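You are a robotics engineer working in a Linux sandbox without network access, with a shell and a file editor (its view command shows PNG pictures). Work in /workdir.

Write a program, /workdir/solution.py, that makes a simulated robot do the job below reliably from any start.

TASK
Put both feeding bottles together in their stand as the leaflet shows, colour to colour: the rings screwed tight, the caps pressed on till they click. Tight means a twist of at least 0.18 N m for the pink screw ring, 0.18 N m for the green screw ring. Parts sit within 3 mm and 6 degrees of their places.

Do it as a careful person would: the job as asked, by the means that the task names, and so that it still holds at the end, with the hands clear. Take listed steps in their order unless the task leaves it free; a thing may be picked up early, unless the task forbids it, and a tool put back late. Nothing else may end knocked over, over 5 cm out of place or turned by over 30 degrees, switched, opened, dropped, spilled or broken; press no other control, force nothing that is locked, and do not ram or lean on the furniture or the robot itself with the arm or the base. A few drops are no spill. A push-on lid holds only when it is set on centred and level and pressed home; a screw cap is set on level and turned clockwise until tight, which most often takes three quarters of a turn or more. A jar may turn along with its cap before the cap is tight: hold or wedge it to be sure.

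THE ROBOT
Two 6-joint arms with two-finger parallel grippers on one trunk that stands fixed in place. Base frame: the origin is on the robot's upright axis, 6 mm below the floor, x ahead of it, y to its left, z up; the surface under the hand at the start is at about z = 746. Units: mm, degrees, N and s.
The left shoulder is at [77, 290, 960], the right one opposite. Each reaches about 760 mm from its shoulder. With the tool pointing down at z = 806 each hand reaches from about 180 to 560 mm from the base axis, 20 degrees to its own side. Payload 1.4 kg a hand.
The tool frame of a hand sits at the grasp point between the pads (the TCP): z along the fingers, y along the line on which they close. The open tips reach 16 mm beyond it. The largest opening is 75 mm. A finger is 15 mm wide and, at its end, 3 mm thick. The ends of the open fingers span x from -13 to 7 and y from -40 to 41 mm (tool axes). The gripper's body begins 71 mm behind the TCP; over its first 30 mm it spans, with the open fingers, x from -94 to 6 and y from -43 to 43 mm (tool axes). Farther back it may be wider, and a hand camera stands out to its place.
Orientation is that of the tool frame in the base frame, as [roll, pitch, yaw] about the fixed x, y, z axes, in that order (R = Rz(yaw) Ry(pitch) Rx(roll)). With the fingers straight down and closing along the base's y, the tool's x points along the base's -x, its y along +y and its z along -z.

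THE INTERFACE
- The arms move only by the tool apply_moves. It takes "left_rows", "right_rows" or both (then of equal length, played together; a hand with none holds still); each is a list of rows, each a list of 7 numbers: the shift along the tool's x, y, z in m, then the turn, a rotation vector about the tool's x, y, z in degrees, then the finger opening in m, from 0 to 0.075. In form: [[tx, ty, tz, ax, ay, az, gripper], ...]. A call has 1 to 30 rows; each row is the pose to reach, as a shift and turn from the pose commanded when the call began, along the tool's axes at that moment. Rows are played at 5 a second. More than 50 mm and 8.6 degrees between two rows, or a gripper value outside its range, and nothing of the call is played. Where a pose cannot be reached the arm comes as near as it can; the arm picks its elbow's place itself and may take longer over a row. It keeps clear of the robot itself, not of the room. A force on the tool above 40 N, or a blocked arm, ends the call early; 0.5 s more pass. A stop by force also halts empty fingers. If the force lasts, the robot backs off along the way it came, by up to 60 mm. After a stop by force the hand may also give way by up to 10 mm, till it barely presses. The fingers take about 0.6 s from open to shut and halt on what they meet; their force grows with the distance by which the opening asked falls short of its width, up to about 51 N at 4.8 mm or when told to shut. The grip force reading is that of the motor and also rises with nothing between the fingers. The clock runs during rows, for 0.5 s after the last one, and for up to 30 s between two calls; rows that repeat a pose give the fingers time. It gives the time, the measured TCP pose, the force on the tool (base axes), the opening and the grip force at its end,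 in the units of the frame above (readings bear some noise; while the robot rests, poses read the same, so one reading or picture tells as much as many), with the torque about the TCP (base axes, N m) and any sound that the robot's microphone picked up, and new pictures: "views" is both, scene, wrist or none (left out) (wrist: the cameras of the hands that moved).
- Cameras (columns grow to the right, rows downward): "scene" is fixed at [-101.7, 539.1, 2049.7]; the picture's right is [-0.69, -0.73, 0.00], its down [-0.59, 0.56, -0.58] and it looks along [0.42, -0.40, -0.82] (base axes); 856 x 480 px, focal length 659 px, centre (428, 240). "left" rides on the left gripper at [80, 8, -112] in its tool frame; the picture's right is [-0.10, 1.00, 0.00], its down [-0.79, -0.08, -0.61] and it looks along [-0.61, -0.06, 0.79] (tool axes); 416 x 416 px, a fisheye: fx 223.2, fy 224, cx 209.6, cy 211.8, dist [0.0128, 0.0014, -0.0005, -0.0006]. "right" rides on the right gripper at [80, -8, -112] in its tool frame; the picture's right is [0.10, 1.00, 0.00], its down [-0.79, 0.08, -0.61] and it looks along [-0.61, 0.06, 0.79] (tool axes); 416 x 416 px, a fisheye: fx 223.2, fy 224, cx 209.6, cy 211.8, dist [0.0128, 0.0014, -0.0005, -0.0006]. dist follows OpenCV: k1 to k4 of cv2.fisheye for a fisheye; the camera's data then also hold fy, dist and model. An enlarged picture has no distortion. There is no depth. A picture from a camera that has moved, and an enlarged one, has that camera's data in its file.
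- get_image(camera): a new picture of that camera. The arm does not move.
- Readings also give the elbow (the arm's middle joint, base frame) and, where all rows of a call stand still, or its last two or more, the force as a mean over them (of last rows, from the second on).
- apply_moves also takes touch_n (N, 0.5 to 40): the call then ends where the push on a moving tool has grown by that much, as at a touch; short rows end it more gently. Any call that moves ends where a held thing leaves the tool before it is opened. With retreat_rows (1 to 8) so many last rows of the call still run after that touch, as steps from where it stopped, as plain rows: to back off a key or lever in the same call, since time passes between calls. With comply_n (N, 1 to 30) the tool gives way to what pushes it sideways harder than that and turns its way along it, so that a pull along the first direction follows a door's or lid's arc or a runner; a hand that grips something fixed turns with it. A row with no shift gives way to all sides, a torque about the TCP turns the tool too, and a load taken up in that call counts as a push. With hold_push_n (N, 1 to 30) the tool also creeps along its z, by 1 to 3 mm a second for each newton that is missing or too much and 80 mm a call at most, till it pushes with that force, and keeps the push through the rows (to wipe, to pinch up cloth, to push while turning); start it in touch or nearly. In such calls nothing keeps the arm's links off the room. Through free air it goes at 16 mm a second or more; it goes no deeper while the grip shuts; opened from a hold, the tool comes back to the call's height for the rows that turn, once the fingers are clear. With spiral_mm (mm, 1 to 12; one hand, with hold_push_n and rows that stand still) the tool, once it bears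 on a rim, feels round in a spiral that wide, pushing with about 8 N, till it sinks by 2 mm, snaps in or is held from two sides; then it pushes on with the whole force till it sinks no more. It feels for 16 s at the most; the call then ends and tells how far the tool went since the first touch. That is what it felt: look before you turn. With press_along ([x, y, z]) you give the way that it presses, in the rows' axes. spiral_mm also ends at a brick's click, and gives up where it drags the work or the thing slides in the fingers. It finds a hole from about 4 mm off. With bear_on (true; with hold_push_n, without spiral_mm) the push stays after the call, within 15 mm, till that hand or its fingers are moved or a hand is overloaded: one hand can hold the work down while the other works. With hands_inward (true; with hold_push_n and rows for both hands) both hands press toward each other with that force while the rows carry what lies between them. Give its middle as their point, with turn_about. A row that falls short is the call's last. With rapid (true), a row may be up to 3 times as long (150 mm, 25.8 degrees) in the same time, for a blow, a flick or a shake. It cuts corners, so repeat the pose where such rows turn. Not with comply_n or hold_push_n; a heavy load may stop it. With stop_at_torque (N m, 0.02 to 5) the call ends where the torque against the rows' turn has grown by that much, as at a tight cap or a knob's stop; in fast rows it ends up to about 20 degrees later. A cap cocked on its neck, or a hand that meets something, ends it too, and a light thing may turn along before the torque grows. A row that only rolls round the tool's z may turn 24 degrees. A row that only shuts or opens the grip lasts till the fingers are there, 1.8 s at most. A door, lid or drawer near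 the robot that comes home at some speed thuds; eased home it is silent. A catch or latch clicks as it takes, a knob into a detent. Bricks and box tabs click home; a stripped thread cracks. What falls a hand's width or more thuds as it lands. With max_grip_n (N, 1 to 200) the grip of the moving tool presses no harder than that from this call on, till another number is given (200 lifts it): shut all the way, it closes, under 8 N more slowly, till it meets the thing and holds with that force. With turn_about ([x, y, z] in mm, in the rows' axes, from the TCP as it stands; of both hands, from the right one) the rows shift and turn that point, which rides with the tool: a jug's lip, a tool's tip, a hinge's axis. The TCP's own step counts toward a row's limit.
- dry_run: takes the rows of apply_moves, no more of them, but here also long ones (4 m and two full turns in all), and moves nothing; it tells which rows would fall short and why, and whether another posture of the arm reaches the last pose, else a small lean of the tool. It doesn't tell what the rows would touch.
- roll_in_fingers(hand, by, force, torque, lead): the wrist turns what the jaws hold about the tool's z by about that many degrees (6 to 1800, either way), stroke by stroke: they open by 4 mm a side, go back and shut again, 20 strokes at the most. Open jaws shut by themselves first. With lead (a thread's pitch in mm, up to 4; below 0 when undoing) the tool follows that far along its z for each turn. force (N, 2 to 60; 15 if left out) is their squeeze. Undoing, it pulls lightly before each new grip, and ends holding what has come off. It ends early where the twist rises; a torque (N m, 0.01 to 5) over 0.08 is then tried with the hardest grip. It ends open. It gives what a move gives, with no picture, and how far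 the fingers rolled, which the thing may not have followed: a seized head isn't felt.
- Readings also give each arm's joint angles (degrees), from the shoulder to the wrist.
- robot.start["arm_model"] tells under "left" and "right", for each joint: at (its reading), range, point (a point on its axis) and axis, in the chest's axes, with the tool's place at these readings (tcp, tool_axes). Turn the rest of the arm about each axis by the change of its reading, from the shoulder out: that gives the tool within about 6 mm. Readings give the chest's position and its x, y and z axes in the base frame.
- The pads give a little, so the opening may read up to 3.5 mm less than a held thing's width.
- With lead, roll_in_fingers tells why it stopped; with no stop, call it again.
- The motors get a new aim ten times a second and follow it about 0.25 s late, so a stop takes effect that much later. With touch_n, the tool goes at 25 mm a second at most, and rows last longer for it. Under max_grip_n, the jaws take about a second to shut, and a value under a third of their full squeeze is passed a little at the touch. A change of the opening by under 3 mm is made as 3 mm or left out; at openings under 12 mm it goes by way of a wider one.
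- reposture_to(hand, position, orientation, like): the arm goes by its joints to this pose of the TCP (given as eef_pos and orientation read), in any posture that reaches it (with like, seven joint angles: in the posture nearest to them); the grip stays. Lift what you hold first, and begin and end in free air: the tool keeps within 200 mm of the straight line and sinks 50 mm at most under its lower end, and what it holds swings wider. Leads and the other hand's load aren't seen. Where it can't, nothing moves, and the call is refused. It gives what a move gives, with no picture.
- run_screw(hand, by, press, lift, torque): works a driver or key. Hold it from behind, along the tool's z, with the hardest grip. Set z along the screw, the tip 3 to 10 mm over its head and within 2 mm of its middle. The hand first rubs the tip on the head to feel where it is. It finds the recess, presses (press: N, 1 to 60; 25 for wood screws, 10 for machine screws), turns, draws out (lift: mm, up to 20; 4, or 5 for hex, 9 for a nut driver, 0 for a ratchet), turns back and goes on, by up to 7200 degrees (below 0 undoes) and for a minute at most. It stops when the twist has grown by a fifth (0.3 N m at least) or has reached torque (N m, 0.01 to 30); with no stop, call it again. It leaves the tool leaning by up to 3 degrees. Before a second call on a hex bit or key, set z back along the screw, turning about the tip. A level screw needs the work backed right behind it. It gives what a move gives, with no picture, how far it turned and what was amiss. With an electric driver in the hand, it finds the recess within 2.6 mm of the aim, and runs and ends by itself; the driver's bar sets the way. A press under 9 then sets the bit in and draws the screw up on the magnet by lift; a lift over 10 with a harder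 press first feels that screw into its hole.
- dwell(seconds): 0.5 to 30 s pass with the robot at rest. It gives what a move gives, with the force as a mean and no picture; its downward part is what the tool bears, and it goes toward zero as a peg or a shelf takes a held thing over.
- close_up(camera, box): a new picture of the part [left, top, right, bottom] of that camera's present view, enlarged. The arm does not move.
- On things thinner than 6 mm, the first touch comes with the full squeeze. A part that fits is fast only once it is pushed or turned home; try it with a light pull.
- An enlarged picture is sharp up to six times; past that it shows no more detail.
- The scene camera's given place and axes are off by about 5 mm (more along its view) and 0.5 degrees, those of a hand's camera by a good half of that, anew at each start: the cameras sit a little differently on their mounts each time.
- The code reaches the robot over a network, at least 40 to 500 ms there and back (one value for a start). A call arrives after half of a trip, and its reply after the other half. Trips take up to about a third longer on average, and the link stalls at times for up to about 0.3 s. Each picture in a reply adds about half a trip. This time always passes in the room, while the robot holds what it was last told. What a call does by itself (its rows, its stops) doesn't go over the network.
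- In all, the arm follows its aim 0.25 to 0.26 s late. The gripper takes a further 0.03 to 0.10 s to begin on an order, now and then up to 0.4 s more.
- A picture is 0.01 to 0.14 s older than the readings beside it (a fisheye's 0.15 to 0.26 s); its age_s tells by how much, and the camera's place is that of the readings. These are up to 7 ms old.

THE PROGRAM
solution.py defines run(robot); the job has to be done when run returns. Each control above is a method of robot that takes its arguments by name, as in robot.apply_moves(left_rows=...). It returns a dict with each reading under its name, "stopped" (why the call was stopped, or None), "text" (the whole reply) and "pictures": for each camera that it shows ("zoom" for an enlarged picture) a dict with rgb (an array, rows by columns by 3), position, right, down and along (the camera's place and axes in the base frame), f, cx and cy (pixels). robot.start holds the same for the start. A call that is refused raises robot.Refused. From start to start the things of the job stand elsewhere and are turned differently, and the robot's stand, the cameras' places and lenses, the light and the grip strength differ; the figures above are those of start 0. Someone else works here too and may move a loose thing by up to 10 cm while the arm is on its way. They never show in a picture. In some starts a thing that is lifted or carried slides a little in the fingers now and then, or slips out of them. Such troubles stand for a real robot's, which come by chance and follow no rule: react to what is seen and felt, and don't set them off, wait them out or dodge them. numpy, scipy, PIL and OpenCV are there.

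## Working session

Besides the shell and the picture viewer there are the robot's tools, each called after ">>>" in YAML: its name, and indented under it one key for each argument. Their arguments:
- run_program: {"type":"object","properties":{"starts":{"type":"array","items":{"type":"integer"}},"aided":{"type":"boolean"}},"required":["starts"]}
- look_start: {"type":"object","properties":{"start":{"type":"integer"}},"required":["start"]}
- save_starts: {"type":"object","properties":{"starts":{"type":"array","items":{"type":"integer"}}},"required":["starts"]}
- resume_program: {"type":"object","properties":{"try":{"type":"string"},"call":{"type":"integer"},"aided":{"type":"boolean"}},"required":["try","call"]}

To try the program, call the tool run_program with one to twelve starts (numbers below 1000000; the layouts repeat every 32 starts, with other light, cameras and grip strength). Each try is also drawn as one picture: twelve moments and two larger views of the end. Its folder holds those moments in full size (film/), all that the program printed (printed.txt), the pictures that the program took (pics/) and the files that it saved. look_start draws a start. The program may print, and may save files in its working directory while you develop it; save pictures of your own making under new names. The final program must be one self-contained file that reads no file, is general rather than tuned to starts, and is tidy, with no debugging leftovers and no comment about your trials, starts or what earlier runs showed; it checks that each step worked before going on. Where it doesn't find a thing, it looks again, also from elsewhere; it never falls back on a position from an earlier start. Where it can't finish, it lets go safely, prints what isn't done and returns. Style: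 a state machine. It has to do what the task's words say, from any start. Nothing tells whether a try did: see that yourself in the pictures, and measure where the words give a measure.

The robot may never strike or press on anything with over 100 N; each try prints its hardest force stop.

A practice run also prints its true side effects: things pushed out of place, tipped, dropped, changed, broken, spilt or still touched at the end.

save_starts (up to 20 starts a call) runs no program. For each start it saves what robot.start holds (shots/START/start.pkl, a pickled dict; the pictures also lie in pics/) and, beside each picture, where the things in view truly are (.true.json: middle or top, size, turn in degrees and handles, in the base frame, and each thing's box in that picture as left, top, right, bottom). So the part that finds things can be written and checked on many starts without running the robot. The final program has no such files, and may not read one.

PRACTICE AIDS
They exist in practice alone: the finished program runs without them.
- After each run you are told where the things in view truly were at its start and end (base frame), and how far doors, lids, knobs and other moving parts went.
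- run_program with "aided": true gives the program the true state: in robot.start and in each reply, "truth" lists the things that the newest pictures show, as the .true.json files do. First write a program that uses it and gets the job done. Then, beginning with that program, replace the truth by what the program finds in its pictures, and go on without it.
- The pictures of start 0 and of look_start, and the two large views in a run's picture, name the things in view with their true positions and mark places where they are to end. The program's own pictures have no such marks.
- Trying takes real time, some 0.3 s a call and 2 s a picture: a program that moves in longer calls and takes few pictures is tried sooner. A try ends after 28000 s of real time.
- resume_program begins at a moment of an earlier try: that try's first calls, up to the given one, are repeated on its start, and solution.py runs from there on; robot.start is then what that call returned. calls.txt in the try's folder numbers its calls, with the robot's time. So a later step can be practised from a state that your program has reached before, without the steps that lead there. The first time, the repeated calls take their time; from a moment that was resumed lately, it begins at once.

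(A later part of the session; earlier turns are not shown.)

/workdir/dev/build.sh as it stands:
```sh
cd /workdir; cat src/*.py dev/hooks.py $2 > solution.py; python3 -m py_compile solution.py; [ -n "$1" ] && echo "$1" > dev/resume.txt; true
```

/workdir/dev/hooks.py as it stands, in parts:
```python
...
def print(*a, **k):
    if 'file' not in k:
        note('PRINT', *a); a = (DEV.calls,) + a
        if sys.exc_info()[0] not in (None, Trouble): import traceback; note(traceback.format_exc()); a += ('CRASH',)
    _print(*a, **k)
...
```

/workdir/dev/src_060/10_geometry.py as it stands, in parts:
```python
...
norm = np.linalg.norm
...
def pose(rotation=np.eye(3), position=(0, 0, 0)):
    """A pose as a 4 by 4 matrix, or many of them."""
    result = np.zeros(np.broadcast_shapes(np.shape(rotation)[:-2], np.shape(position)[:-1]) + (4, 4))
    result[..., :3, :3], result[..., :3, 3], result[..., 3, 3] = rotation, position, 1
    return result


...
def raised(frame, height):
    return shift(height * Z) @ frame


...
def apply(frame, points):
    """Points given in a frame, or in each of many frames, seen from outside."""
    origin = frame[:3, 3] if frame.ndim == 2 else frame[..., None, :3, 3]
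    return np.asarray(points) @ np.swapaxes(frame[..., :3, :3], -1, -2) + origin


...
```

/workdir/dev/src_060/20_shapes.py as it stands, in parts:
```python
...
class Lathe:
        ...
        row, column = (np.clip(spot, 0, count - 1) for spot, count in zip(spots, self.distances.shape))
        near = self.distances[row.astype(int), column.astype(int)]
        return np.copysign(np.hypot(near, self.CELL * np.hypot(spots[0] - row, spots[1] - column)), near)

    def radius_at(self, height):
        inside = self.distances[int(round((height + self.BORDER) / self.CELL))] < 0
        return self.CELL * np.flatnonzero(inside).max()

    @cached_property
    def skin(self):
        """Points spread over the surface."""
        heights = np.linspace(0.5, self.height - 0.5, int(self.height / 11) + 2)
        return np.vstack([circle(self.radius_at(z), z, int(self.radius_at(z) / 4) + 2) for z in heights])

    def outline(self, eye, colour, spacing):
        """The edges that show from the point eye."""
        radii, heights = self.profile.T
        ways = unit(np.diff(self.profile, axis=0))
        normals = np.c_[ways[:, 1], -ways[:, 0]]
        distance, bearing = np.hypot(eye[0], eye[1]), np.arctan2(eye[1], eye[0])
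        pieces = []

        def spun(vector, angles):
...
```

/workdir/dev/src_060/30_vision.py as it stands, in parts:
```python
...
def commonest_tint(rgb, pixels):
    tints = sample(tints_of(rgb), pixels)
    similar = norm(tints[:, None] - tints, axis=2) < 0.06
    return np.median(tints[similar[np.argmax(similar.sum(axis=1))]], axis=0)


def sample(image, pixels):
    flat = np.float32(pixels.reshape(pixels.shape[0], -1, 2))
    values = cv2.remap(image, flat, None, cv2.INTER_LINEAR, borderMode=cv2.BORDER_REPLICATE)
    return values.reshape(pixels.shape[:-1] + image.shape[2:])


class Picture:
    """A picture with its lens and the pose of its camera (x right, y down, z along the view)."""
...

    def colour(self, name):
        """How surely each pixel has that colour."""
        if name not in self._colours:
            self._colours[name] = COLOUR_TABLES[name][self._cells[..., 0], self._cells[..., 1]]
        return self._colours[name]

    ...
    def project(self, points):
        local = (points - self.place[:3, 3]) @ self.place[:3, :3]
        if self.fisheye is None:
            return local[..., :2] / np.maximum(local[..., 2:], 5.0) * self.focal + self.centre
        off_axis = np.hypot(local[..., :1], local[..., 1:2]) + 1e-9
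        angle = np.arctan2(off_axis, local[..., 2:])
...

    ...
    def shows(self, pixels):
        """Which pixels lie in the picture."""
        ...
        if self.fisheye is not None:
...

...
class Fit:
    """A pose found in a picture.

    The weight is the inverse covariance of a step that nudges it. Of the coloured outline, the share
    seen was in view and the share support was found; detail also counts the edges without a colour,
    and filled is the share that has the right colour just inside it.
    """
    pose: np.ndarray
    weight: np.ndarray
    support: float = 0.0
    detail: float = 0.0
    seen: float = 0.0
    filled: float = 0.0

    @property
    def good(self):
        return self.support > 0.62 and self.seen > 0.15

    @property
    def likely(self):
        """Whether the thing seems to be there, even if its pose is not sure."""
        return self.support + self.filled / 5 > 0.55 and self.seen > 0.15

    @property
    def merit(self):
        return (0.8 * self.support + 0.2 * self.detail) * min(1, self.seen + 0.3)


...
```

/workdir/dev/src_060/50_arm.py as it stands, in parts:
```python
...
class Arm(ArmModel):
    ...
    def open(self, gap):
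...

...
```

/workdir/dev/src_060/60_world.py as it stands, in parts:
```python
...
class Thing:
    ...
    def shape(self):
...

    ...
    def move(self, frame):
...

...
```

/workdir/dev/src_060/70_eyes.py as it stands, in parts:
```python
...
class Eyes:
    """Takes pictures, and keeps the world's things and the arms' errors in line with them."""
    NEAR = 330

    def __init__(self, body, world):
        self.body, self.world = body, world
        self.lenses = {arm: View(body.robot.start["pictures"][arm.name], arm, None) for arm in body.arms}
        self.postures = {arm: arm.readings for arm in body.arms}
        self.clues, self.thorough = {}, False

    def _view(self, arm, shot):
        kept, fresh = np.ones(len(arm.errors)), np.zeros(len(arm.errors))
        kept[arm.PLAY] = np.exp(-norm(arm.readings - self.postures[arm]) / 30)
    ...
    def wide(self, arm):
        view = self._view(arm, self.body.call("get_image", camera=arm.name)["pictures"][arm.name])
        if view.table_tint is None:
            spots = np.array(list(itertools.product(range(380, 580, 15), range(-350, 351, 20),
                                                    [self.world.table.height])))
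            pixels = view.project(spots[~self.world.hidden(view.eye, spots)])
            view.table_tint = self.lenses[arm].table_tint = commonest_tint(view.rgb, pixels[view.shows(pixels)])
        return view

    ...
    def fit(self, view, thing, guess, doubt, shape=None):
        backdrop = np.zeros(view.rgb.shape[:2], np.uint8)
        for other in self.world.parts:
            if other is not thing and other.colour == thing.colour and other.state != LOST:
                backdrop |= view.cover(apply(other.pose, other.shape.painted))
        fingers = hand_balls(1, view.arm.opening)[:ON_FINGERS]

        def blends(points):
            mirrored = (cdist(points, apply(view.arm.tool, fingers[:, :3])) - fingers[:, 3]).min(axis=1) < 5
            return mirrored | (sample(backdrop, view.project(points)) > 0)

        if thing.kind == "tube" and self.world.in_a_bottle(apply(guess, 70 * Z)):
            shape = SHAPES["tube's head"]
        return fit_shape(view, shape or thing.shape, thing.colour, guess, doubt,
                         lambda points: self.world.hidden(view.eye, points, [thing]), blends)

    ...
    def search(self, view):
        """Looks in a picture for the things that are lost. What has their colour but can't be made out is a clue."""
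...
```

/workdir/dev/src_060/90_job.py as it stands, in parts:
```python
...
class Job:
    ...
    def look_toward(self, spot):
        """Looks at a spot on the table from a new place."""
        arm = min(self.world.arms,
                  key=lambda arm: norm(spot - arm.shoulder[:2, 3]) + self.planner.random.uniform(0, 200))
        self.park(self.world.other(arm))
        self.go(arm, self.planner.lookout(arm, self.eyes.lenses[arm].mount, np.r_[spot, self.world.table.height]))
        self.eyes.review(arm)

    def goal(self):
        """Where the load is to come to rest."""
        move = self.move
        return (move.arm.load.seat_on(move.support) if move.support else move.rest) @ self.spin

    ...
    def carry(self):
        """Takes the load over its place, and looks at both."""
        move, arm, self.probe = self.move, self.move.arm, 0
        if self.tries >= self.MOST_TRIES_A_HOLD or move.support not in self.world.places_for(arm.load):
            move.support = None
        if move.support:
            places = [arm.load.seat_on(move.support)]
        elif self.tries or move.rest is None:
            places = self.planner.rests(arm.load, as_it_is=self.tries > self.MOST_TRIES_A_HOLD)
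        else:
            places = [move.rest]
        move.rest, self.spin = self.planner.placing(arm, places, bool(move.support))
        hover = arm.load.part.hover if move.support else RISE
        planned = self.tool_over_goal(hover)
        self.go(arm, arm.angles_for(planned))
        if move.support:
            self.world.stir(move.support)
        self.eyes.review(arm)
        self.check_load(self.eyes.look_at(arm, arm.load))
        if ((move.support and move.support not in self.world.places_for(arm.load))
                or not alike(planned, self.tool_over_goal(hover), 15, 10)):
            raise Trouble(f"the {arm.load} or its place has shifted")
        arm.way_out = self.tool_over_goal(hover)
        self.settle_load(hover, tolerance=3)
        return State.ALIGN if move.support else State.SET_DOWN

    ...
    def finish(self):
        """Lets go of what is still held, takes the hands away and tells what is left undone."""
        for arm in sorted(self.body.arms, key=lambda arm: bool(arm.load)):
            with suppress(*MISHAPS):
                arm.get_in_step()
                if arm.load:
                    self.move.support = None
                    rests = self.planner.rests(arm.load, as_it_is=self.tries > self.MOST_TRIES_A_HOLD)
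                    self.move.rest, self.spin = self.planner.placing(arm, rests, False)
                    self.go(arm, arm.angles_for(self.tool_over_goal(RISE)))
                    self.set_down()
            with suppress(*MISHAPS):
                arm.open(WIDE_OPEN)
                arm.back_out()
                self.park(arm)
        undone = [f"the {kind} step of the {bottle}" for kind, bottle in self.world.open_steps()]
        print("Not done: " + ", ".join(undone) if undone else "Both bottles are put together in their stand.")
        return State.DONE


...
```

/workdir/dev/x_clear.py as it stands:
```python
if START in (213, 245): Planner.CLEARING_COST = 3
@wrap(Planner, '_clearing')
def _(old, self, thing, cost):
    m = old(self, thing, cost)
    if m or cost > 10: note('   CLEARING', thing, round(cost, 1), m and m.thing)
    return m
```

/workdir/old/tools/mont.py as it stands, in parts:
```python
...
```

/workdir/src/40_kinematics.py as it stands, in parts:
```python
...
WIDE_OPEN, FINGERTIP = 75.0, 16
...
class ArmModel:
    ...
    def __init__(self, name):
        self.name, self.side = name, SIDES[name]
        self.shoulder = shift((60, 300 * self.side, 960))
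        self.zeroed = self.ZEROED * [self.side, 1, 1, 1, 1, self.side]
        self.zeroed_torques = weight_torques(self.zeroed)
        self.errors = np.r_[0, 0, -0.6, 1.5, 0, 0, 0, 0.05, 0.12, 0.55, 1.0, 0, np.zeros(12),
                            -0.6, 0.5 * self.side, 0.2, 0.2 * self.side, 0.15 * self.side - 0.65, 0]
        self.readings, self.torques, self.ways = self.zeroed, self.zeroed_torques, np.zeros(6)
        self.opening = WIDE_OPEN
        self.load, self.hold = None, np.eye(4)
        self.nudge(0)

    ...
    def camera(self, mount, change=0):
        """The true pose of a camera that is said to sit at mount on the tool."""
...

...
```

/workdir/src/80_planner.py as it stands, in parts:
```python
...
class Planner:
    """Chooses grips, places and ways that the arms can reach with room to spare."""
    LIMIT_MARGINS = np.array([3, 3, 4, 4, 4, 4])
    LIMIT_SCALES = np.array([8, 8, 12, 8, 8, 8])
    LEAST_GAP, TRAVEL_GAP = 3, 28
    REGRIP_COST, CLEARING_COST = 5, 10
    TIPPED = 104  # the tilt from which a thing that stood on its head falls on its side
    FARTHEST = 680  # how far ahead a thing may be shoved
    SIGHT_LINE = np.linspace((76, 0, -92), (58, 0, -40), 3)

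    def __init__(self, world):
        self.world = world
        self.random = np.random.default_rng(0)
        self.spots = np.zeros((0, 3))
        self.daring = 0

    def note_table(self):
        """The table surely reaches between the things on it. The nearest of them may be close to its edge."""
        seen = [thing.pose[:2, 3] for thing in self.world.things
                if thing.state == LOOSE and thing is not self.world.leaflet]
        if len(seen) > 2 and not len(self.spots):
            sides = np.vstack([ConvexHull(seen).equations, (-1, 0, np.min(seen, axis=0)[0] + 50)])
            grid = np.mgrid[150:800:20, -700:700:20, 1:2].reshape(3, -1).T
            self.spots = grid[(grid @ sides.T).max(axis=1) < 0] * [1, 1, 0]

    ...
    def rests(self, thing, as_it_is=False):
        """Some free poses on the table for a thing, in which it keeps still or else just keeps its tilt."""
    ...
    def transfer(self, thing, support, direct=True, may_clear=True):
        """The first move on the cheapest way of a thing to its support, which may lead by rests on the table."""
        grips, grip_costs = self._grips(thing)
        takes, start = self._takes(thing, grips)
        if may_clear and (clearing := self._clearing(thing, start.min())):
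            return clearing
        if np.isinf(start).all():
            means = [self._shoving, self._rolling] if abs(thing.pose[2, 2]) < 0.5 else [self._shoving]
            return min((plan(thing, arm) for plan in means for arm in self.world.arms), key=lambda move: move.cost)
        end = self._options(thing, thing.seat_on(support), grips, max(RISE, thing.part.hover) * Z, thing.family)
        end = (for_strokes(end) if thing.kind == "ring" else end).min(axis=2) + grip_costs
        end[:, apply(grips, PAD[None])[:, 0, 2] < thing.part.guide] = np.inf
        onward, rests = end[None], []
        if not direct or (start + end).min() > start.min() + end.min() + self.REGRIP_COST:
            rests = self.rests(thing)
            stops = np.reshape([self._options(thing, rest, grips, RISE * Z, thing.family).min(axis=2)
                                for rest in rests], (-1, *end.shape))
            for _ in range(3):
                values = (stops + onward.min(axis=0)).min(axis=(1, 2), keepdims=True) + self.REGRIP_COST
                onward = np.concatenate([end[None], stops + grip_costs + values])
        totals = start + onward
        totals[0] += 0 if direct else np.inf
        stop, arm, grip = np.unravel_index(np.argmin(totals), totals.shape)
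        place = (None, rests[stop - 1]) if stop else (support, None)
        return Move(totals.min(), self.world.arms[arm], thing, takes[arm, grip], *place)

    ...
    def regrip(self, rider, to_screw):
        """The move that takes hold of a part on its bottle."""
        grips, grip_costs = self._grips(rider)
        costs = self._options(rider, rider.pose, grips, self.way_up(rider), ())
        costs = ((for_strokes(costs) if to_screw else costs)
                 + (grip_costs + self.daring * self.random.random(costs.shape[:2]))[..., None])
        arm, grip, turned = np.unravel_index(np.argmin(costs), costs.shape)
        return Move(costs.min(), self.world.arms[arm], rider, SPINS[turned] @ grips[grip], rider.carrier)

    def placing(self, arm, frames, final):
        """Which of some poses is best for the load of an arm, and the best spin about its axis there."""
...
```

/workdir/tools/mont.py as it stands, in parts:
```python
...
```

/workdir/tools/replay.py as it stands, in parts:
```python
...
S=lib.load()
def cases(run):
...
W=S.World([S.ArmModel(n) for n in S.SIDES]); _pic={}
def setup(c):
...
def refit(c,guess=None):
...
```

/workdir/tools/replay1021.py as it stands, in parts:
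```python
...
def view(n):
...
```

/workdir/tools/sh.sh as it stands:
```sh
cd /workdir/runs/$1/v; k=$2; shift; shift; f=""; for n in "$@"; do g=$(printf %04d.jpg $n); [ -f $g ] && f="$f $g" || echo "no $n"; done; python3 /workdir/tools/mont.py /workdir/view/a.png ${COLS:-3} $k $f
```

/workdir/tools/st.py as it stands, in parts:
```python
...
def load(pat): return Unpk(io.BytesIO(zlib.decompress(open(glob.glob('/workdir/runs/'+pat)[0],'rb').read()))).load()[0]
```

View /workdir/view/a.png

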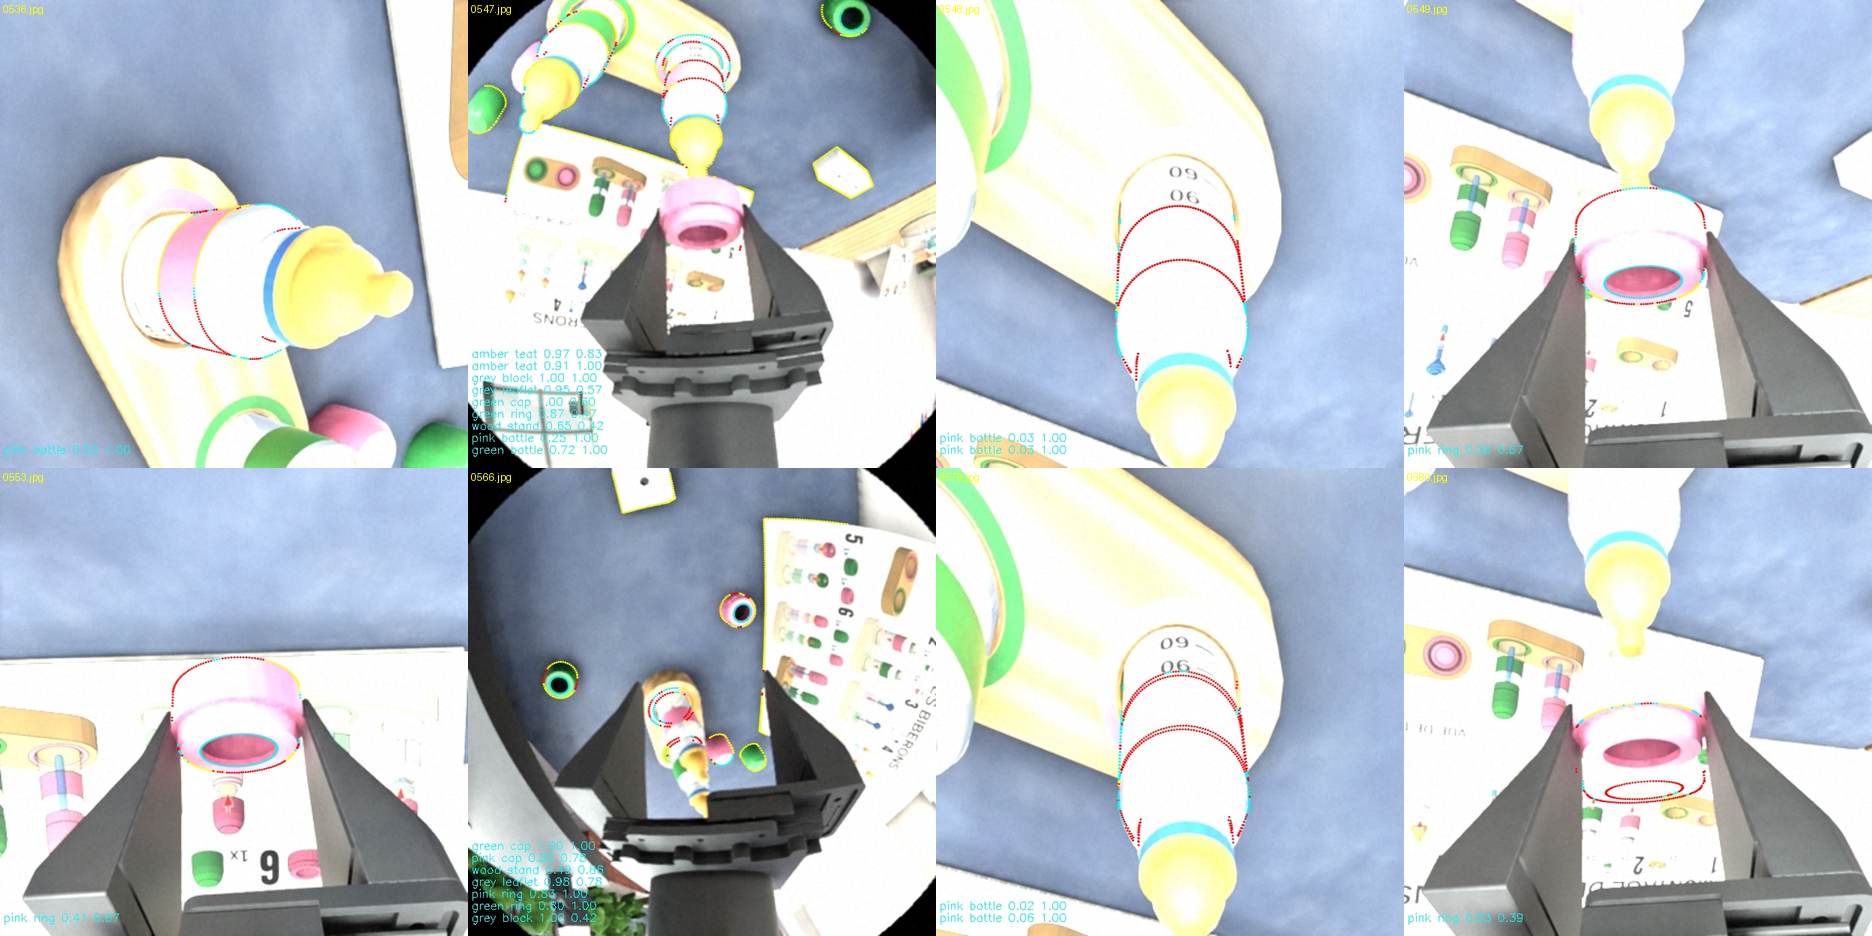

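```bash
cd /workdir && cat > tools/glare.py <<'E'
import sys,glob,json,re,cv2,numpy as np
sys.path.insert(0,'/workdir/tools'); import lib; S=lib.load()
best={}
for d in sorted(glob.glob('/workdir/runs/0[4-6]*')):
    s=int(re.search(r'start(\d+)',d).group(1))
    for cam in ('left','right'):
        fs=[f for f in sorted(glob.glob(f'{d}/pics/*_{cam}.png')) if '/000_' not in f]
        if len(fs)<8 or int(fs[0].split('/')[-1][:3])>45: continue
        j=json.load(open(fs[0][:-3]+'json')); rgb=cv2.imread(fs[0])[...,::-1]
        p=S.Picture(dict(j,rgb=rgb),S.pose(np.c_[j['right'],j['down'],j['along']],j['position']),None)
        spots=np.array([(x,y,742) for x in range(380,580,15) for y in range(-350,351,20)]); px=p.project(spots); px=px[p.shows(px)]; px=px[px[:,1]<200]
        t=S.commonest_tint(p.rgb,px); p.table_tint=t
        v=p.rgb[p.colour('table')>.5].mean(axis=1)
        zs=sorted(glob.glob(f'{d}/pics/*_zoom.png'))[:40]
        best[s,cam[0]]=(np.median(S.sample(p.rgb,px).mean(axis=-1)),np.median(v))
v=np.array(list(best.values())); print(len(v),np.percentile(v,[0,1,10,50,90,95,98,100],axis=0).round().T)
print([(k,int(x[0]),int(x[1])) for k,x in sorted(best.items(),key=lambda e:-e[1][0])[:16]])
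print([(k,int(x[0]),int(x[1])) for k,x in sorted(best.items(),key=lambda e:e[1][0])[:6]])
E
python3 tools/glare.py
```

```text
261 [[ 51.  62.  71.  88. 108. 115. 123. 171.]
 [ 51.  61.  69.  85. 107. 112. 120. 162.]]
[((181, 'l'), 171, 161), ((48, 'r'), 140, 130), ((1120, 'r'), 130, 130), ((1028, 'r'), 127, 126), ((1024, 'l'), 126, 124), ((18, 'r'), 123, 120), ((407, 'l'), 120, 108), ((122, 'r'), 119, 116), ((1073, 'r'), 118, 113), ((60, 'r'), 118, 118), ((1050, 'l'), 115, 109), ((1078, 'l'), 115, 109), ((1046, 'l'), 115, 108), ((406, 'l'), 115, 110), ((1058, 'l'), 114, 111), ((64, 'r'), 114, 115)]
[((111, 'r'), 51, 51), ((1032, 'r'), 58, 59), ((1021, 'r'), 60, 60), ((1056, 'l'), 62, 63), ((11, 'r'), 63, 64), ((1083, 'r'), 64, 66)]
```

```bash
cd /workdir && python3 - <<'E'
import sys; sys.path.insert(0,'tools'); from ed import sub
sub(40,'''        self.opening = WIDE_OPEN
''','''        self.opening = WIDE_OPEN
        self.dazzled = False  # whether its camera is so bright that pale colours burn out
''')
sub(30,'''    def colour(self, name):
''','''    @cached_property
    def burnt(self):
        """A mask of the pixels that are plain white, like those round them."""
        return cv2.erode(np.uint8(cv2.blur(self.rgb, (3, 3)).min(axis=2) > 235), np.ones((3, 3), np.uint8))

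    def colour(self, name):
''')
sub(70,'''    NEAR = 330
''','''    NEAR = 330
    DAZZLING = 135  # brightness of the table in a picture
''')
sub(70,'''            view.table_tint = self.lenses[arm].table_tint = commonest_tint(view.rgb, pixels[view.shows(pixels)])
''','''            pixels = pixels[view.shows(pixels)]
            view.table_tint = self.lenses[arm].table_tint = commonest_tint(view.rgb, pixels)
            arm.dazzled = bool(np.median(sample(view.rgb, pixels).mean(axis=1)) > self.DAZZLING)
''')
sub(70,'''        backdrop = np.zeros(view.rgb.shape[:2], np.uint8)
''','''        backdrop = view.burnt.copy() if view.arm.dazzled and thing.colour != "grey" else np.zeros_like(view.burnt)
''')
sub(80,'''    REGRIP_COST, CLEARING_COST = 5, 10
''','''    REGRIP_COST, CLEARING_COST, DAZZLE_COST = 5, 10, 20
''')
sub(80,'''    def note_table(self):
''','''    @property
    def handicaps(self):
        """For each arm, what it costs on top to do fine work by its camera."""
        return np.array([[self.DAZZLE_COST * arm.dazzled] for arm in self.world.arms])

    def note_table(self):
''')
sub(80,'''.min(axis=2) + grip_costs
        end[:''','''.min(axis=2) + grip_costs + self.handicaps
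        end[:''')
sub(80,'''                 + (grip_costs + self.daring * self.random.random(costs.shape[:2]))[..., None])
''','''                 + (grip_costs + self.handicaps + self.daring * self.random.random(costs.shape[:2]))[..., None])
''')
sub(90,'''                  key=lambda arm: norm(spot - arm.shoulder[:2, 3]) + self.planner.random.uniform(0, 200))
''','''                  key=lambda arm: norm(spot - arm.shoulder[:2, 3]) + 200 * (self.planner.random.random() + arm.dazzled))
''')
sub(90,'''    def goal(self):
''','''    def rests(self):
        """Poses for the load on the table. As tries fail, it keeps its tilt, and then is let go a little higher."""
        overdue = self.tries - self.MOST_TRIES_A_HOLD
        return raised(self.planner.rests(self.move.arm.load, as_it_is=overdue > 0), 4 * np.clip(overdue - 2, 0, 5))

    def goal(self):
''')
sub(90,'''            places = self.planner.rests(arm.load, as_it_is=self.tries > self.MOST_TRIES_A_HOLD)
''','''            places = self.rests()
''')
sub(90,'''                    rests = self.planner.rests(arm.load, as_it_is=self.tries > self.MOST_TRIES_A_HOLD)
                    self.move.rest, self.spin = self.planner.placing(arm, rests, False)
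''','''                    self.move.rest, self.spin = self.planner.placing(arm, self.rests(), False)
''')
E
grep -n -A3 "^def raised" src/10_geometry.py
cat > tools/replay181.py <<'E'
import sys; sys.path.insert(0,'/workdir/tools')
from replay import *
import collections
W.arms[0 if sys.argv[2]=='l' else 1].dazzled=True
st=collections.defaultdict(dict)
for c in cases(sys.argv[1]):
    why=[w for w in c['why'] if w not in('fits',)][0]
    if 'dist' in c['shot'] or why not in('measure','find_in_hand'): continue
    f=refit(c); p,t=setup(c)
    if not p.arm.dazzled: continue
    st[str(t),why].setdefault(c['n'],[]).append((c['fit'][1],f.support,f.seen,f.filled,S.norm(S.apply(f.pose,t.shape.middle)-S.apply(t.pose,t.shape.middle))))
for k,v in sorted(st.items()):
    print(k,len(v),'; '.join(f'{n} '+' '.join(f'{x[0]:.2f}>{x[1]:.2f}(s{x[2]:.2f} f{x[3]:.1f} d{x[4]:.0f})' for x in xs[:2]) for n,xs in v.items() if xs[0][0]<.62 or xs[0][1]<.62))
E
python3 tools/replay181.py 062_start181 l
```

```text
58:def raised(frame, height):
59-    return shift(height * Z) @ frame
60-
61-
('amber teat', 'find_in_hand') 7 45 0.55>0.55(s0.69 f0.8 d3) 0.73>0.73(s0.63 f0.8 d2); 498 0.47>0.47(s0.70 f0.9 d2) 0.76>0.76(s0.66 f0.9 d2); 500 0.56>0.56(s0.72 f0.8 d2) 0.78>0.78(s0.65 f0.8 d1); 505 0.35>0.35(s0.89 f0.8 d1) 0.46>0.46(s0.80 f0.8 d1); 520 0.49>0.49(s0.70 f0.9 d1) 0.77>0.77(s0.64 f0.9 d1); 522 0.53>0.53(s0.69 f0.9 d1) 0.77>0.77(s0.66 f0.8 d0); 529 0.30>0.30(s0.86 f0.9 d2) 0.38>0.38(s0.71 f0.9 d1)
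('amber teat', 'measure') 6 39 0.00>0.00(s0.00 f0.0 d0) 0.00>0.00(s0.00 f0.0 d0)
('blue tube', 'find_in_hand') 5 
('blue tube', 'measure') 8 118 0.29>0.70(s0.42 f0.7 d0) 0.29>0.70(s0.42 f0.7 d1)
('green bottle', 'find_in_hand') 2 
('green bottle', 'measure') 7 
('green ring', 'measure') 1 
('pink bottle', 'find_in_hand') 6 68 0.51>0.14(s0.49 f0.6 d2) 0.69>0.72(s0.55 f0.5 d5); 101 0.43>0.93(s0.32 f1.0 d1) 0.43>0.92(s0.34 f1.0 d1); 106 0.50>0.91(s0.38 f1.0 d1) 0.49>0.94(s0.39 f1.0 d1); 110 0.28>0.77(s0.29 f0.7 d1) 0.28>0.80(s0.29 f0.7 d2)
('pink bottle', 'measure') 36 81 0.05>0.20(s0.38 f0.1 d1) 0.05>0.13(s0.39 f0.1 d2); 137 0.62>0.81(s0.71 f0.7 d1) 0.63>0.83(s0.74 f0.7 d2); 144 0.48>0.76(s0.57 f0.5 d0) 0.46>0.79(s0.56 f0.5 d0); 187 0.34>0.73(s0.46 f0.4 d1) 0.34>0.73(s0.46 f0.4 d1); 195 0.28>0.69(s0.39 f0.2 d1) 0.27>0.69(s0.39 f0.2 d1); 211 0.33>0.72(s0.45 f0.3 d0) 0.33>0.72(s0.45 f0.3 d0); 228 0.36>0.71(s0.50 f0.4 d0) 0.36>0.71(s0.50 f0.4 d0); 236 0.32>0.72(s0.43 f0.3 d0) 0.32>0.74(s0.42 f0.3 d1); 260 0.33>0.72(s0.46 f0.3 d2) 0.33>0.72(s0.45 f0.3 d2); 267 0.36>0.75(s0.47 f0.4 d1) 0.35>0.74(s0.47 f0.4 d1); 276 0.32>0.71(s0.43 f0.4 d0) 0.32>0.72(s0.43 f0.3 d1); 291 0.35>0.71(s0.48 f0.4 d1) 0.35>0.71(s0.48 f0.4 d1); 300 0.35>0.75(s0.47 f0.4 d1) 0.35>0.75(s0.47 f0.4 d1); 312 0.40>0.75(s0.55 f0.5 d0) 0.40>0.74(s0.55 f0.5 d0); 319 0.38>0.74(s0.51 f0.5 d2) 0.38>0.78(s0.51 f0.5 d2); 334 0.39>0.74(s0.50 f0.5 d1) 0.39>0.75(s0.51 f0.5 d1); 354 0.36>0.76(s0.47 f0.4 d1) 0.36>0.76(s0.47 f0.4 d1); 361 0.39>0.73(s0.52 f0.5 d0) 0.38>0.75(s0.50 f0.5 d0); 368 0.41>0.73(s0.55 f0.5 d1) 0.39>0.76(s0.55 f0.5 d1); 375 0.57>0.83(s0.67 f0.6 d1) 0.60>0.83(s0.68 f0.6 d1); 495 0.45>0.78(s0.54 f0.7 d1) 0.46>0.75(s0.57 f0.7 d2); 500 0.40>0.79(s0.48 f0.8 d1) 0.37>0.75(s0.49 f0.7 d2); 505 0.39>0.80(s0.45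 f0.8 d1) 0.39>0.79(s0.46 f0.8 d2); 508 0.38>0.73(s0.46 f0.7 d2) 0.36>0.72(s0.49 f0.7 d2); 519 0.00>0.00(s0.15 f0.0 d0) 0.00>0.00(s0.16 f0.0 d0); 548 0.03>0.19(s0.18 f0.0 d0) 0.03>0.19(s0.18 f0.0 d1); 579 0.06>0.27(s0.21 f0.0 d0) 0.02>0.09(s0.25 f0.0 d1)
('pink ring', 'find_in_hand') 3 549 0.35>0.55(s0.38 f0.5 d2) 0.36>0.55(s0.44 f0.5 d2); 553 0.41>0.78(s0.32 f0.9 d4) 0.40>0.73(s0.35 f0.8 d4); 580 0.10>0.00(s0.00 f0.0 d0) 0.83>0.00(s0.00 f0.0 d0)
('pink ring', 'measure') 6 
('wood stand', 'measure') 8 59 0.00>0.00(s0.66 f0.0 d1) 0.00>0.00(s0.66 f0.0 d1); 100 0.46>0.58(s0.42 f0.8 d2) 0.44>0.57(s0.42 f0.8 d2); 104 0.23>0.45(s0.34 f0.2 d2) 0.23>0.45(s0.34 f0.2 d3); 168 0.36>0.73(s0.38 f0.7 d1) 0.36>0.72(s0.37 f0.8 d1); 172 0.31>0.62(s0.39 f0.7 d1) 0.34>0.63(s0.39 f0.7 d2); 184 0.48>0.81(s0.39 f0.8 d1) 0.47>0.82(s0.39 f0.8 d1); 403 0.14>0.29(s0.14 f0.1 d4) 0.16>0.26(s0.14 f0.1 d5); 412 0.33>0.82(s0.11 f0.4 d3) 0.33>0.82(s0.10 f0.4 d3)
```

```bash
cd /workdir && python3 - <<'E'
import sys; sys.path.insert(0,'tools'); from ed import sub
sub(70,'''        backdrop = view.burnt.copy() if view.arm.dazzled and thing.colour != "grey" else np.zeros_like(view.burnt)
''','''        backdrop = view.burnt * (view.arm.dazzled and thing.colour != "grey")
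''')
E
sed -i 's/if START in (213, 245): Planner.CLEARING_COST = 3/if START in (1045,): Planner.CLEARING_COST = 3/' dev/x_clear.py; bash dev/build.sh '' dev/x_clear.py; df -h /workdir | tail -1
```

```text
/dev/vda        252G   19G   64G  23% /
```

>>> run_program:
  starts: [181,48,1045]

```text
start 181: the program ran to its end; ended at 1567 s after 700 calls; force stops 0; side effects: none; picture: runs/063_start181/film.png
truly, at the start (base frame, mm): beech bottle stand middle [362.0, 121.0, 757.0], turned -81.0 degrees; pink feeding bottle middle [271.0, -34.0, 802.0], turned -79.0 degrees; blue vent tube middle [499.0, 465.0, 752.0], turned 53.0 degrees; amber teat middle [172.0, 118.0, 759.0], turned -90.0 degrees; green feeding bottle middle [489.0, 46.0, 802.0], turned 23.0 degrees; blue vent tube middle [386.0, 328.0, 751.0], turned 16.0 degrees; amber teat middle [343.0, 593.0, 759.0], turned 153.0 degrees; pink screw ring middle [259.0, 330.0, 751.0], turned 134.0 degrees; pink teat cap middle [492.0, -42.0, 764.0], turned -72.0 degrees; green screw ring middle [228.0, 158.0, 751.0], turned 105.0 degrees; green teat cap middle [587.0, -98.0, 764.0], turned -84.0 degrees; white draining block middle [341.0, 436.0, 757.0], turned -75.0 degrees; leaflet middle [654.0, 192.0, 872.0], turned -79.0 degrees
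truly, at the end (base frame, mm): beech bottle stand middle [362.0, 120.0, 757.0], turned -81.0 degrees; pink feeding bottle middle [355.0, 171.0, 810.0], turned 150.0 degrees; blue vent tube middle [370.0, 70.0, 831.0], turned 23.0 degrees; green feeding bottle middle [370.0, 70.0, 810.0], turned -21.0 degrees; blue vent tube middle [355.0, 171.0, 831.0], turned 47.0 degrees; pink screw ring middle [355.0, 171.0, 873.0], turned -179.0 degrees; pink teat cap middle [355.0, 171.0, 903.0], turned -62.0 degrees; green screw ring middle [370.0, 70.0, 873.0], turned 102.0 degrees; green teat cap middle [370.0, 70.0, 903.0], turned -52.0 degrees; white draining block middle [341.0, 437.0, 757.0], turned -75.0 degrees
700 Both bottles are put together in their stand.

start 48: the program ran to its end; ended at 494 s after 258 calls; force stops 0; side effects: none; picture: runs/063_start48/film.png
truly, at the start (base frame, mm): beech bottle stand middle [450.0, -28.0, 753.0], turned -134.0 degrees; pink feeding bottle middle [485.0, -319.0, 798.0], turned 43.0 degrees; blue vent tube middle [497.0, 361.0, 747.0], turned -16.0 degrees; amber teat middle [570.0, -415.0, 755.0], turned -15.0 degrees; green feeding bottle middle [506.0, 174.0, 798.0], turned -179.0 degrees; blue vent tube middle [639.0, -143.0, 747.0], turned -80.0 degrees; amber teat middle [476.0, 245.0, 755.0], turned 81.0 degrees; pink screw ring middle [691.0, 144.0, 746.0], turned -176.0 degrees; pink teat cap middle [366.0, -334.0, 760.0], turned -162.0 degrees; green screw ring middle [363.0, -213.0, 746.0], turned -50.0 degrees; green teat cap middle [600.0, -268.0, 760.0], turned -146.0 degrees
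truly, at the end (base frame, mm): beech bottle stand middle [450.0, -28.0, 753.0], turned -134.0 degrees; pink feeding bottle middle [485.0, 10.0, 806.0], turned -30.0 degrees; blue vent tube middle [485.0, 10.0, 827.0], turned -50.0 degrees; amber teat middle [570.0, -415.0, 755.0], turned -15.0 degrees; green feeding bottle middle [413.0, -65.0, 806.0], turned 118.0 degrees; blue vent tube middle [414.0, -65.0, 827.0], turned 46.0 degrees; amber teat middle [484.0, 11.0, 895.0], turned 69.0 degrees; pink screw ring middle [691.0, 144.0, 746.0], turned -176.0 degrees; pink teat cap middle [366.0, -334.0, 760.0], turned -162.0 degrees; green screw ring middle [363.0, -213.0, 746.0], turned -50.0 degrees; green teat cap middle [600.0, -268.0, 760.0], turned -146.0 degrees
184 lower: the amber teat has tipped in the fingers
229 lower: the amber teat has tipped in the fingers
240 lower: the amber teat has tipped in the fingers
242 carry: the amber teat cannot be put down as it is held
243 carry: the amber teat cannot be put down as it is held
244 carry: the amber teat cannot be put down as it is held
245 carry: the amber teat cannot be put down as it is held
246 carry: the amber teat cannot be put down as it is held
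247 carry: the amber teat cannot be put down as it is held
248 carry: the amber teat cannot be put down as it is held
249 carry: the amber teat cannot be put down as it is held
250 carry: the amber teat cannot be put down as it is held
251 carry: the amber teat cannot be put down as it is held
258 Not done: the teat step of the pink bottle, the teat step of the green bottle, the ring step of the pink bottle, the ring step of the green bottle, the cap step of the pink bottle, the cap step of the green bottle

start 1045: the program ran to its end; ended at 1046 s after 504 calls; force stops 0; side effects: none; picture: runs/063_start1045/film.png
truly, at the start (base frame, mm): beech bottle stand middle [413.0, -73.0, 759.0], turned -81.0 degrees; pink feeding bottle middle [322.0, -228.0, 804.0], turned -79.0 degrees; blue vent tube middle [549.0, 271.0, 753.0], turned 53.0 degrees; amber teat middle [223.0, -76.0, 761.0], turned -90.0 degrees; green feeding bottle middle [539.0, -147.0, 804.0], turned 23.0 degrees; blue vent tube middle [436.0, 135.0, 753.0], turned 16.0 degrees; amber teat middle [393.0, 399.0, 761.0], turned 153.0 degrees; pink screw ring middle [310.0, 136.0, 753.0], turned 134.0 degrees; pink teat cap middle [542.0, -236.0, 766.0], turned -72.0 degrees; green screw ring middle [279.0, -35.0, 753.0], turned 105.0 degrees; green teat cap middle [638.0, -292.0, 766.0], turned -84.0 degrees; white draining block middle [392.0, 243.0, 759.0], turned -75.0 degrees; leaflet middle [704.0, -1.0, 874.0], turned -79.0 degrees
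truly, at the end (base frame, mm): beech bottle stand middle [411.0, -73.0, 759.0], turned -82.0 degrees; pink feeding bottle middle [404.0, -23.0, 812.0], turned 176.0 degrees; blue vent tube middle [405.0, -22.0, 833.0], turned -132.0 degrees; green feeding bottle middle [419.0, -125.0, 812.0], turned 11.0 degrees; blue vent tube middle [418.0, -126.0, 833.0], turned 122.0 degrees; amber teat middle [404.0, -22.0, 901.0], turned -13.0 degrees; pink screw ring middle [404.0, -23.0, 875.0], turned 151.0 degrees; pink teat cap middle [404.0, -23.0, 904.0], turned -34.0 degrees; green screw ring middle [419.0, -125.0, 875.0], turned -180.0 degrees; green teat cap middle [419.0, -125.0, 904.0], turned -42.0 degrees; white draining block middle [392.0, 243.0, 759.0], turned -75.0 degrees; clear dome cover middle [201.0, 834.0, 790.0], turned -75.0 degrees
504 Both bottles are put together in their stand.
```

>>> save_starts:
  starts: [2000,2001,2002,2003,2004,2005,2006,2007,2008,2009,2010,2011,2012,2013,2014,2015,2016,2017,2018,2019]

```text
shots/2000: start.pkl, pics/000_scene.true.json, pics/000_right.true.json, pics/000_left.true.json
shots/2001: start.pkl, pics/000_scene.true.json, pics/000_right.true.json, pics/000_left.true.json
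shots/2002: start.pkl, pics/000_scene.true.json, pics/000_right.true.json, pics/000_left.true.json
shots/2003: start.pkl, pics/000_scene.true.json, pics/000_right.true.json, pics/000_left.true.json
shots/2004: start.pkl, pics/000_scene.true.json, pics/000_right.true.json, pics/000_left.true.json
shots/2005: start.pkl, pics/000_scene.true.json, pics/000_right.true.json, pics/000_left.true.json
shots/2006: start.pkl, pics/000_scene.true.json, pics/000_right.true.json, pics/000_left.true.json
shots/2007: start.pkl, pics/000_scene.true.json, pics/000_right.true.json, pics/000_left.true.json
shots/2008: start.pkl, pics/000_scene.true.json, pics/000_right.true.json, pics/000_left.true.json
shots/2009: start.pkl, pics/000_scene.true.json, pics/000_right.true.json, pics/000_left.true.json
shots/2010: start.pkl, pics/000_scene.true.json, pics/000_right.true.json, pics/000_left.true.json
shots/2011: start.pkl, pics/000_scene.true.json, pics/000_right.true.json, pics/000_left.true.json
shots/2012: start.pkl, pics/000_scene.true.json, pics/000_right.true.json, pics/000_left.true.json
shots/2013: start.pkl, pics/000_scene.true.json, pics/000_right.true.json, pics/000_left.true.json
shots/2014: start.pkl, pics/000_scene.true.json, pics/000_right.true.json, pics/000_left.true.json
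shots/2015: start.pkl, pics/000_scene.true.json, pics/000_right.true.json, pics/000_left.true.json
shots/2016: start.pkl, pics/000_scene.true.json, pics/000_right.true.json, pics/000_left.true.json
shots/2017: start.pkl, pics/000_scene.true.json, pics/000_right.true.json, pics/000_left.true.json
shots/2018: start.pkl, pics/000_scene.true.json, pics/000_right.true.json, pics/000_left.true.json
shots/2019: start.pkl, pics/000_scene.true.json, pics/000_right.true.json, pics/000_left.true.json
```

```bash
cd /workdir && grep -h CLEARING runs/063_*/log.txt | head -5; awk '$1>=160 && $1<=243' runs/063_start48/log.txt | grep -vE "follow|leaflet" | cut -c1-150 | head -120
```

```text
33    CLEARING amber teat 16.0 None
162    settle [-0.8 -0.2  6.5 -0.1  0.3 -0.3] -> [-0.3 -0.6  0.2  0.1  0.4  0.1] 3
162 LOWER
163    settle [-0.3 -0.6 11.2  0.1  0.4  0.1] -> [ 0.2 -0.4 -1.8  0.5  1.2  0.6] 1
163    settle [ 0.2 -0.4  1.2  0.5  1.2  0.6] -> [ 0.2 -0.4  1.2  0.5  1.2  0.6] 0
163 RELEASE
165    line [ 0.8  0.1 -3.   0.2  0.1  0.1] F [-0.4  0.3 -4.2] 64.3
165 CHECK
166    saw l green bottle 0.95 1.00 s1 [411.3 -65.  805.9] 
166    saw l blue tube 0.97 1.00 s0 [411.4 -64.2 827.2] 
166    find_at True blue tube ['0.97 1.00', '0.97 1.00'] [ 0.3  0.8  0.3 -0.1  0.3  0. ]
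166 CHOOSE
166 PICK left amber teat to pink bottle cost 2 alpha 30 h 16 [ -2.  39.  20. -75. -25. -54.] 
168    settle [ 0.7  0.6  1.3  0.2 -0.3  0.5] -> [ 0.7  0.6  1.3  0.2 -0.3  0.5] 0
169    saw l amber teat 1.00 1.00 s2 [474.4 245.6 754.8] 
170    line [-0.8  0.2 -0.1  0.2  0.3  0.2] F [ 0.4 -0.2  4.6] 58.2
171    saw l amber teat 0.94 1.00 s1 [474.3 245.7 754.9] 
172    settle [-0.9 -0.1  1.8  0.2  0.4  0.2] -> [-0.2 -0.5  0.8  0.1  0.2 -0. ] 1
173    shut 21.7
173 LIFT
174    line [-0.5 -0.3 -0.9 -0.  -0.1 -0. ] F [-1.  -0.9 -4.9] 22.4
174 CARRY
177    in hand True amber teat 0.98 0.67 2 [ 0.1 -0.5 -0.2 -0.1  0.6 -0.1] 
177    settle [ 1.   1.3  0.7  0.1  0.5 -0.2] -> [ 1.   1.3  0.7  0.1  0.5 -0.2] 0
177 ALIGN
178    line [ 0.1  0.6 -1.2 -0.1  0.2 -0.1] F [ 9.9 -6.1  2.3] 22.4
179    saw l pink bottle 0.89 1.00 s1 [483.2   9.2 806. ] 
179    in hand True amber teat 0.99 0.65 2 [-0.  -0.3 -0.2 -0.1  0.  -0.1] 
180    settle [-0.5  0.4  5.6 -0.1  0.3  0. ] -> [-0.3  0.2  0.3  0.2  0.6  0. ] 1
180 LOWER
183    settle [-0.3  0.2 10.3  0.2  0.6  0. ] -> [-0.   0.2 -1.1  0.5  1.  -0. ] 3
183    settle [-0.   0.2 -1.1  0.5  1.  -0. ] -> [-0.   0.2 -1.1  0.5  1.  -0. ] 0
184    saw l pink bottle 0.88 1.00 s3 [483.2   9.3 806.1] 
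184    in hand True amber teat 0.93 0.77 7 [ 0.9  0.6 -2.1 -0.8  8.3  1.1] 
184 PRINT lower: the amber teat has tipped in the fingers
184 RECOVER
186    line [ 0.7 -0.5 -1.8 -0.1  0.2 -0.1] F [ 0.7 -0.1 -4.2] 26.0
186 CARRY
189    in hand True amber teat 0.93 0.76 3 [ 0.   0.   0.1 -0.2  0.5  0.2] 
189    settle [ 0.9 -0.9 -2.2  0.8  0.1  0.2] -> [ 0.9 -0.9 -2.2  0.8  0.1  0.2] 0
189 ALIGN
190    line [ 1.1 -0.2  2.7  0.1 -0.2  0.2] F [-0.1 -1.1  4.4] 26.0
191    saw l pink bottle 0.90 1.00 s2 [483.2   9.4 806.2] 
191    in hand True amber teat 0.85 0.76 3 [ 0.  -0.2  0.   0.1  0.1 -0.1] 
193    settle [0.6 0.1 9.  0.1 0.  0.2] -> [ 0.6 -0.3  0.   0.5  0.8  0.1] 2
193 LOWER
196    settle [ 0.6 -0.3 10.   0.5  0.8  0.1] -> [ 2.8 -1.6  5.1  0.4  0.8  0.2] 3
196 ALIGN
197    line [ 1.6 -1.  -1.  -0.1 -0.1  0.1] F [ 8.5 -5.3 -0.9] 26.0
198    saw l pink bottle 0.89 1.00 s3 [483.2   9.4 806.2] 
198    in hand True amber teat 0.92 0.72 3 [-0.4 -0.4  0.1 -0.6  5.9  0.5] 
208    settle [ 1.8 -1.9  6.5  3.8  4.5 -0.1] -> [ 1.7 -1.2  0.2  2.   2.7  0.5] 10
208 LOWER
211    settle [ 1.7 -1.2 10.2  2.   2.7  0.5] -> [ 4.2 -3.   4.9  1.8  2.3  0.5] 3
211 ALIGN
212    line [-0.  -0.9 -0.5  0.3 -0.   0. ] F [ 7.4 -6.3  0.2] 26.0
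213    saw l pink bottle 0.94 1.00 s1 [483.2   9.5 806.2] 
213    in hand True amber teat 0.89 0.73 7 [-0.2 -0.1  0.5 -0.3  5.   0.2] 
222    settle [ 0.4 -1.6  6.6  3.3  4.  -0.1] -> [ 1.6 -1.  -0.2  2.1  2.6 -0. ] 9
222 LOWER
225    settle [ 1.6 -1.   9.8  2.1  2.6 -0. ] -> [ 3.1 -2.2  1.5  1.7  2.3  0.1] 3
228    settle [ 3.1 -2.2  1.5  1.7  2.3  0.1] -> [ 0.8 -0.6  2.1  1.5  1.9  0.1] 3
229    saw l pink bottle 0.92 1.00 s5 [483.1   9.6 806.2] 
229    in hand True amber teat 0.79 0.55 10 [-2.5  0.3  4.9 -0.4 24.2 -1.3] 
229 PRINT lower: the amber teat has tipped in the fingers
229 RECOVER
231    line [-0.1  0.6 -0.4 -0.3 -0.  -0. ] F [-8.8  6.1 -3.1] 23.9
231 CARRY
234    in hand True amber teat 0.84 0.66 7 [-0.1 -0.3  0.5  0.  -1.2  0. ] 
234    settle [ 0.3 -1.8 -3.2 -0.7 -0.3  0.6] -> [ 0.3 -1.8 -3.2 -0.7 -0.3  0.6] 0
234 ALIGN
235    line [ 0.8  0.1  1.3 -0.1 -0.   0.4] F [ 0.4 -1.1  4.2] 23.9
236    saw l pink bottle 0.96 0.72 s1 [483.7  10.1 806.2] 
236    in hand True amber teat 0.76 0.66 6 [-0.3  0.4  0.   0.  -0.  -0.1] 
238    settle [ 1.1 -0.1  8.6 -0.2  0.1  0.4] -> [-0.3  0.  -0.3  0.4  0.5 -0.2] 2
238 LOWER
239    settle [-0.3  0.   9.7  0.4  0.5 -0.2] -> [ 0.1  0.2 -1.2  0.9  0.8 -0.4] 1
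239    settle [ 0.1  0.2 -1.2  0.9  0.8 -0.4] -> [ 0.1  0.2 -1.2  0.9  0.8 -0.4] 0
240    saw l pink bottle 0.95 1.00 s1 [483.7  10.2 806.2] 
240    in hand True amber teat 0.80 0.53 5 [ 10.1   1.3 -13.7  -0.9   9.2   0.8] 
240 PRINT lower: the amber teat has tipped in the fingers
240 RECOVER
242    line [-1.6 -0.5 -1.9  0.  -0.3 -0.3] F [-0.3  0.3 -4.8] 23.9
242 CARRY
242 PRINT carry: the amber teat cannot be put down as it is held
242 RECOVER
243 CARRY
243 PRINT carry: the amber teat cannot be put down as it is held
243 RECOVER
```

```bash
cd /workdir && COLS=4 bash tools/sh.sh 063_start48 0.75 179 184 189 198 213 229 236 240
```

```text
(no output)
```

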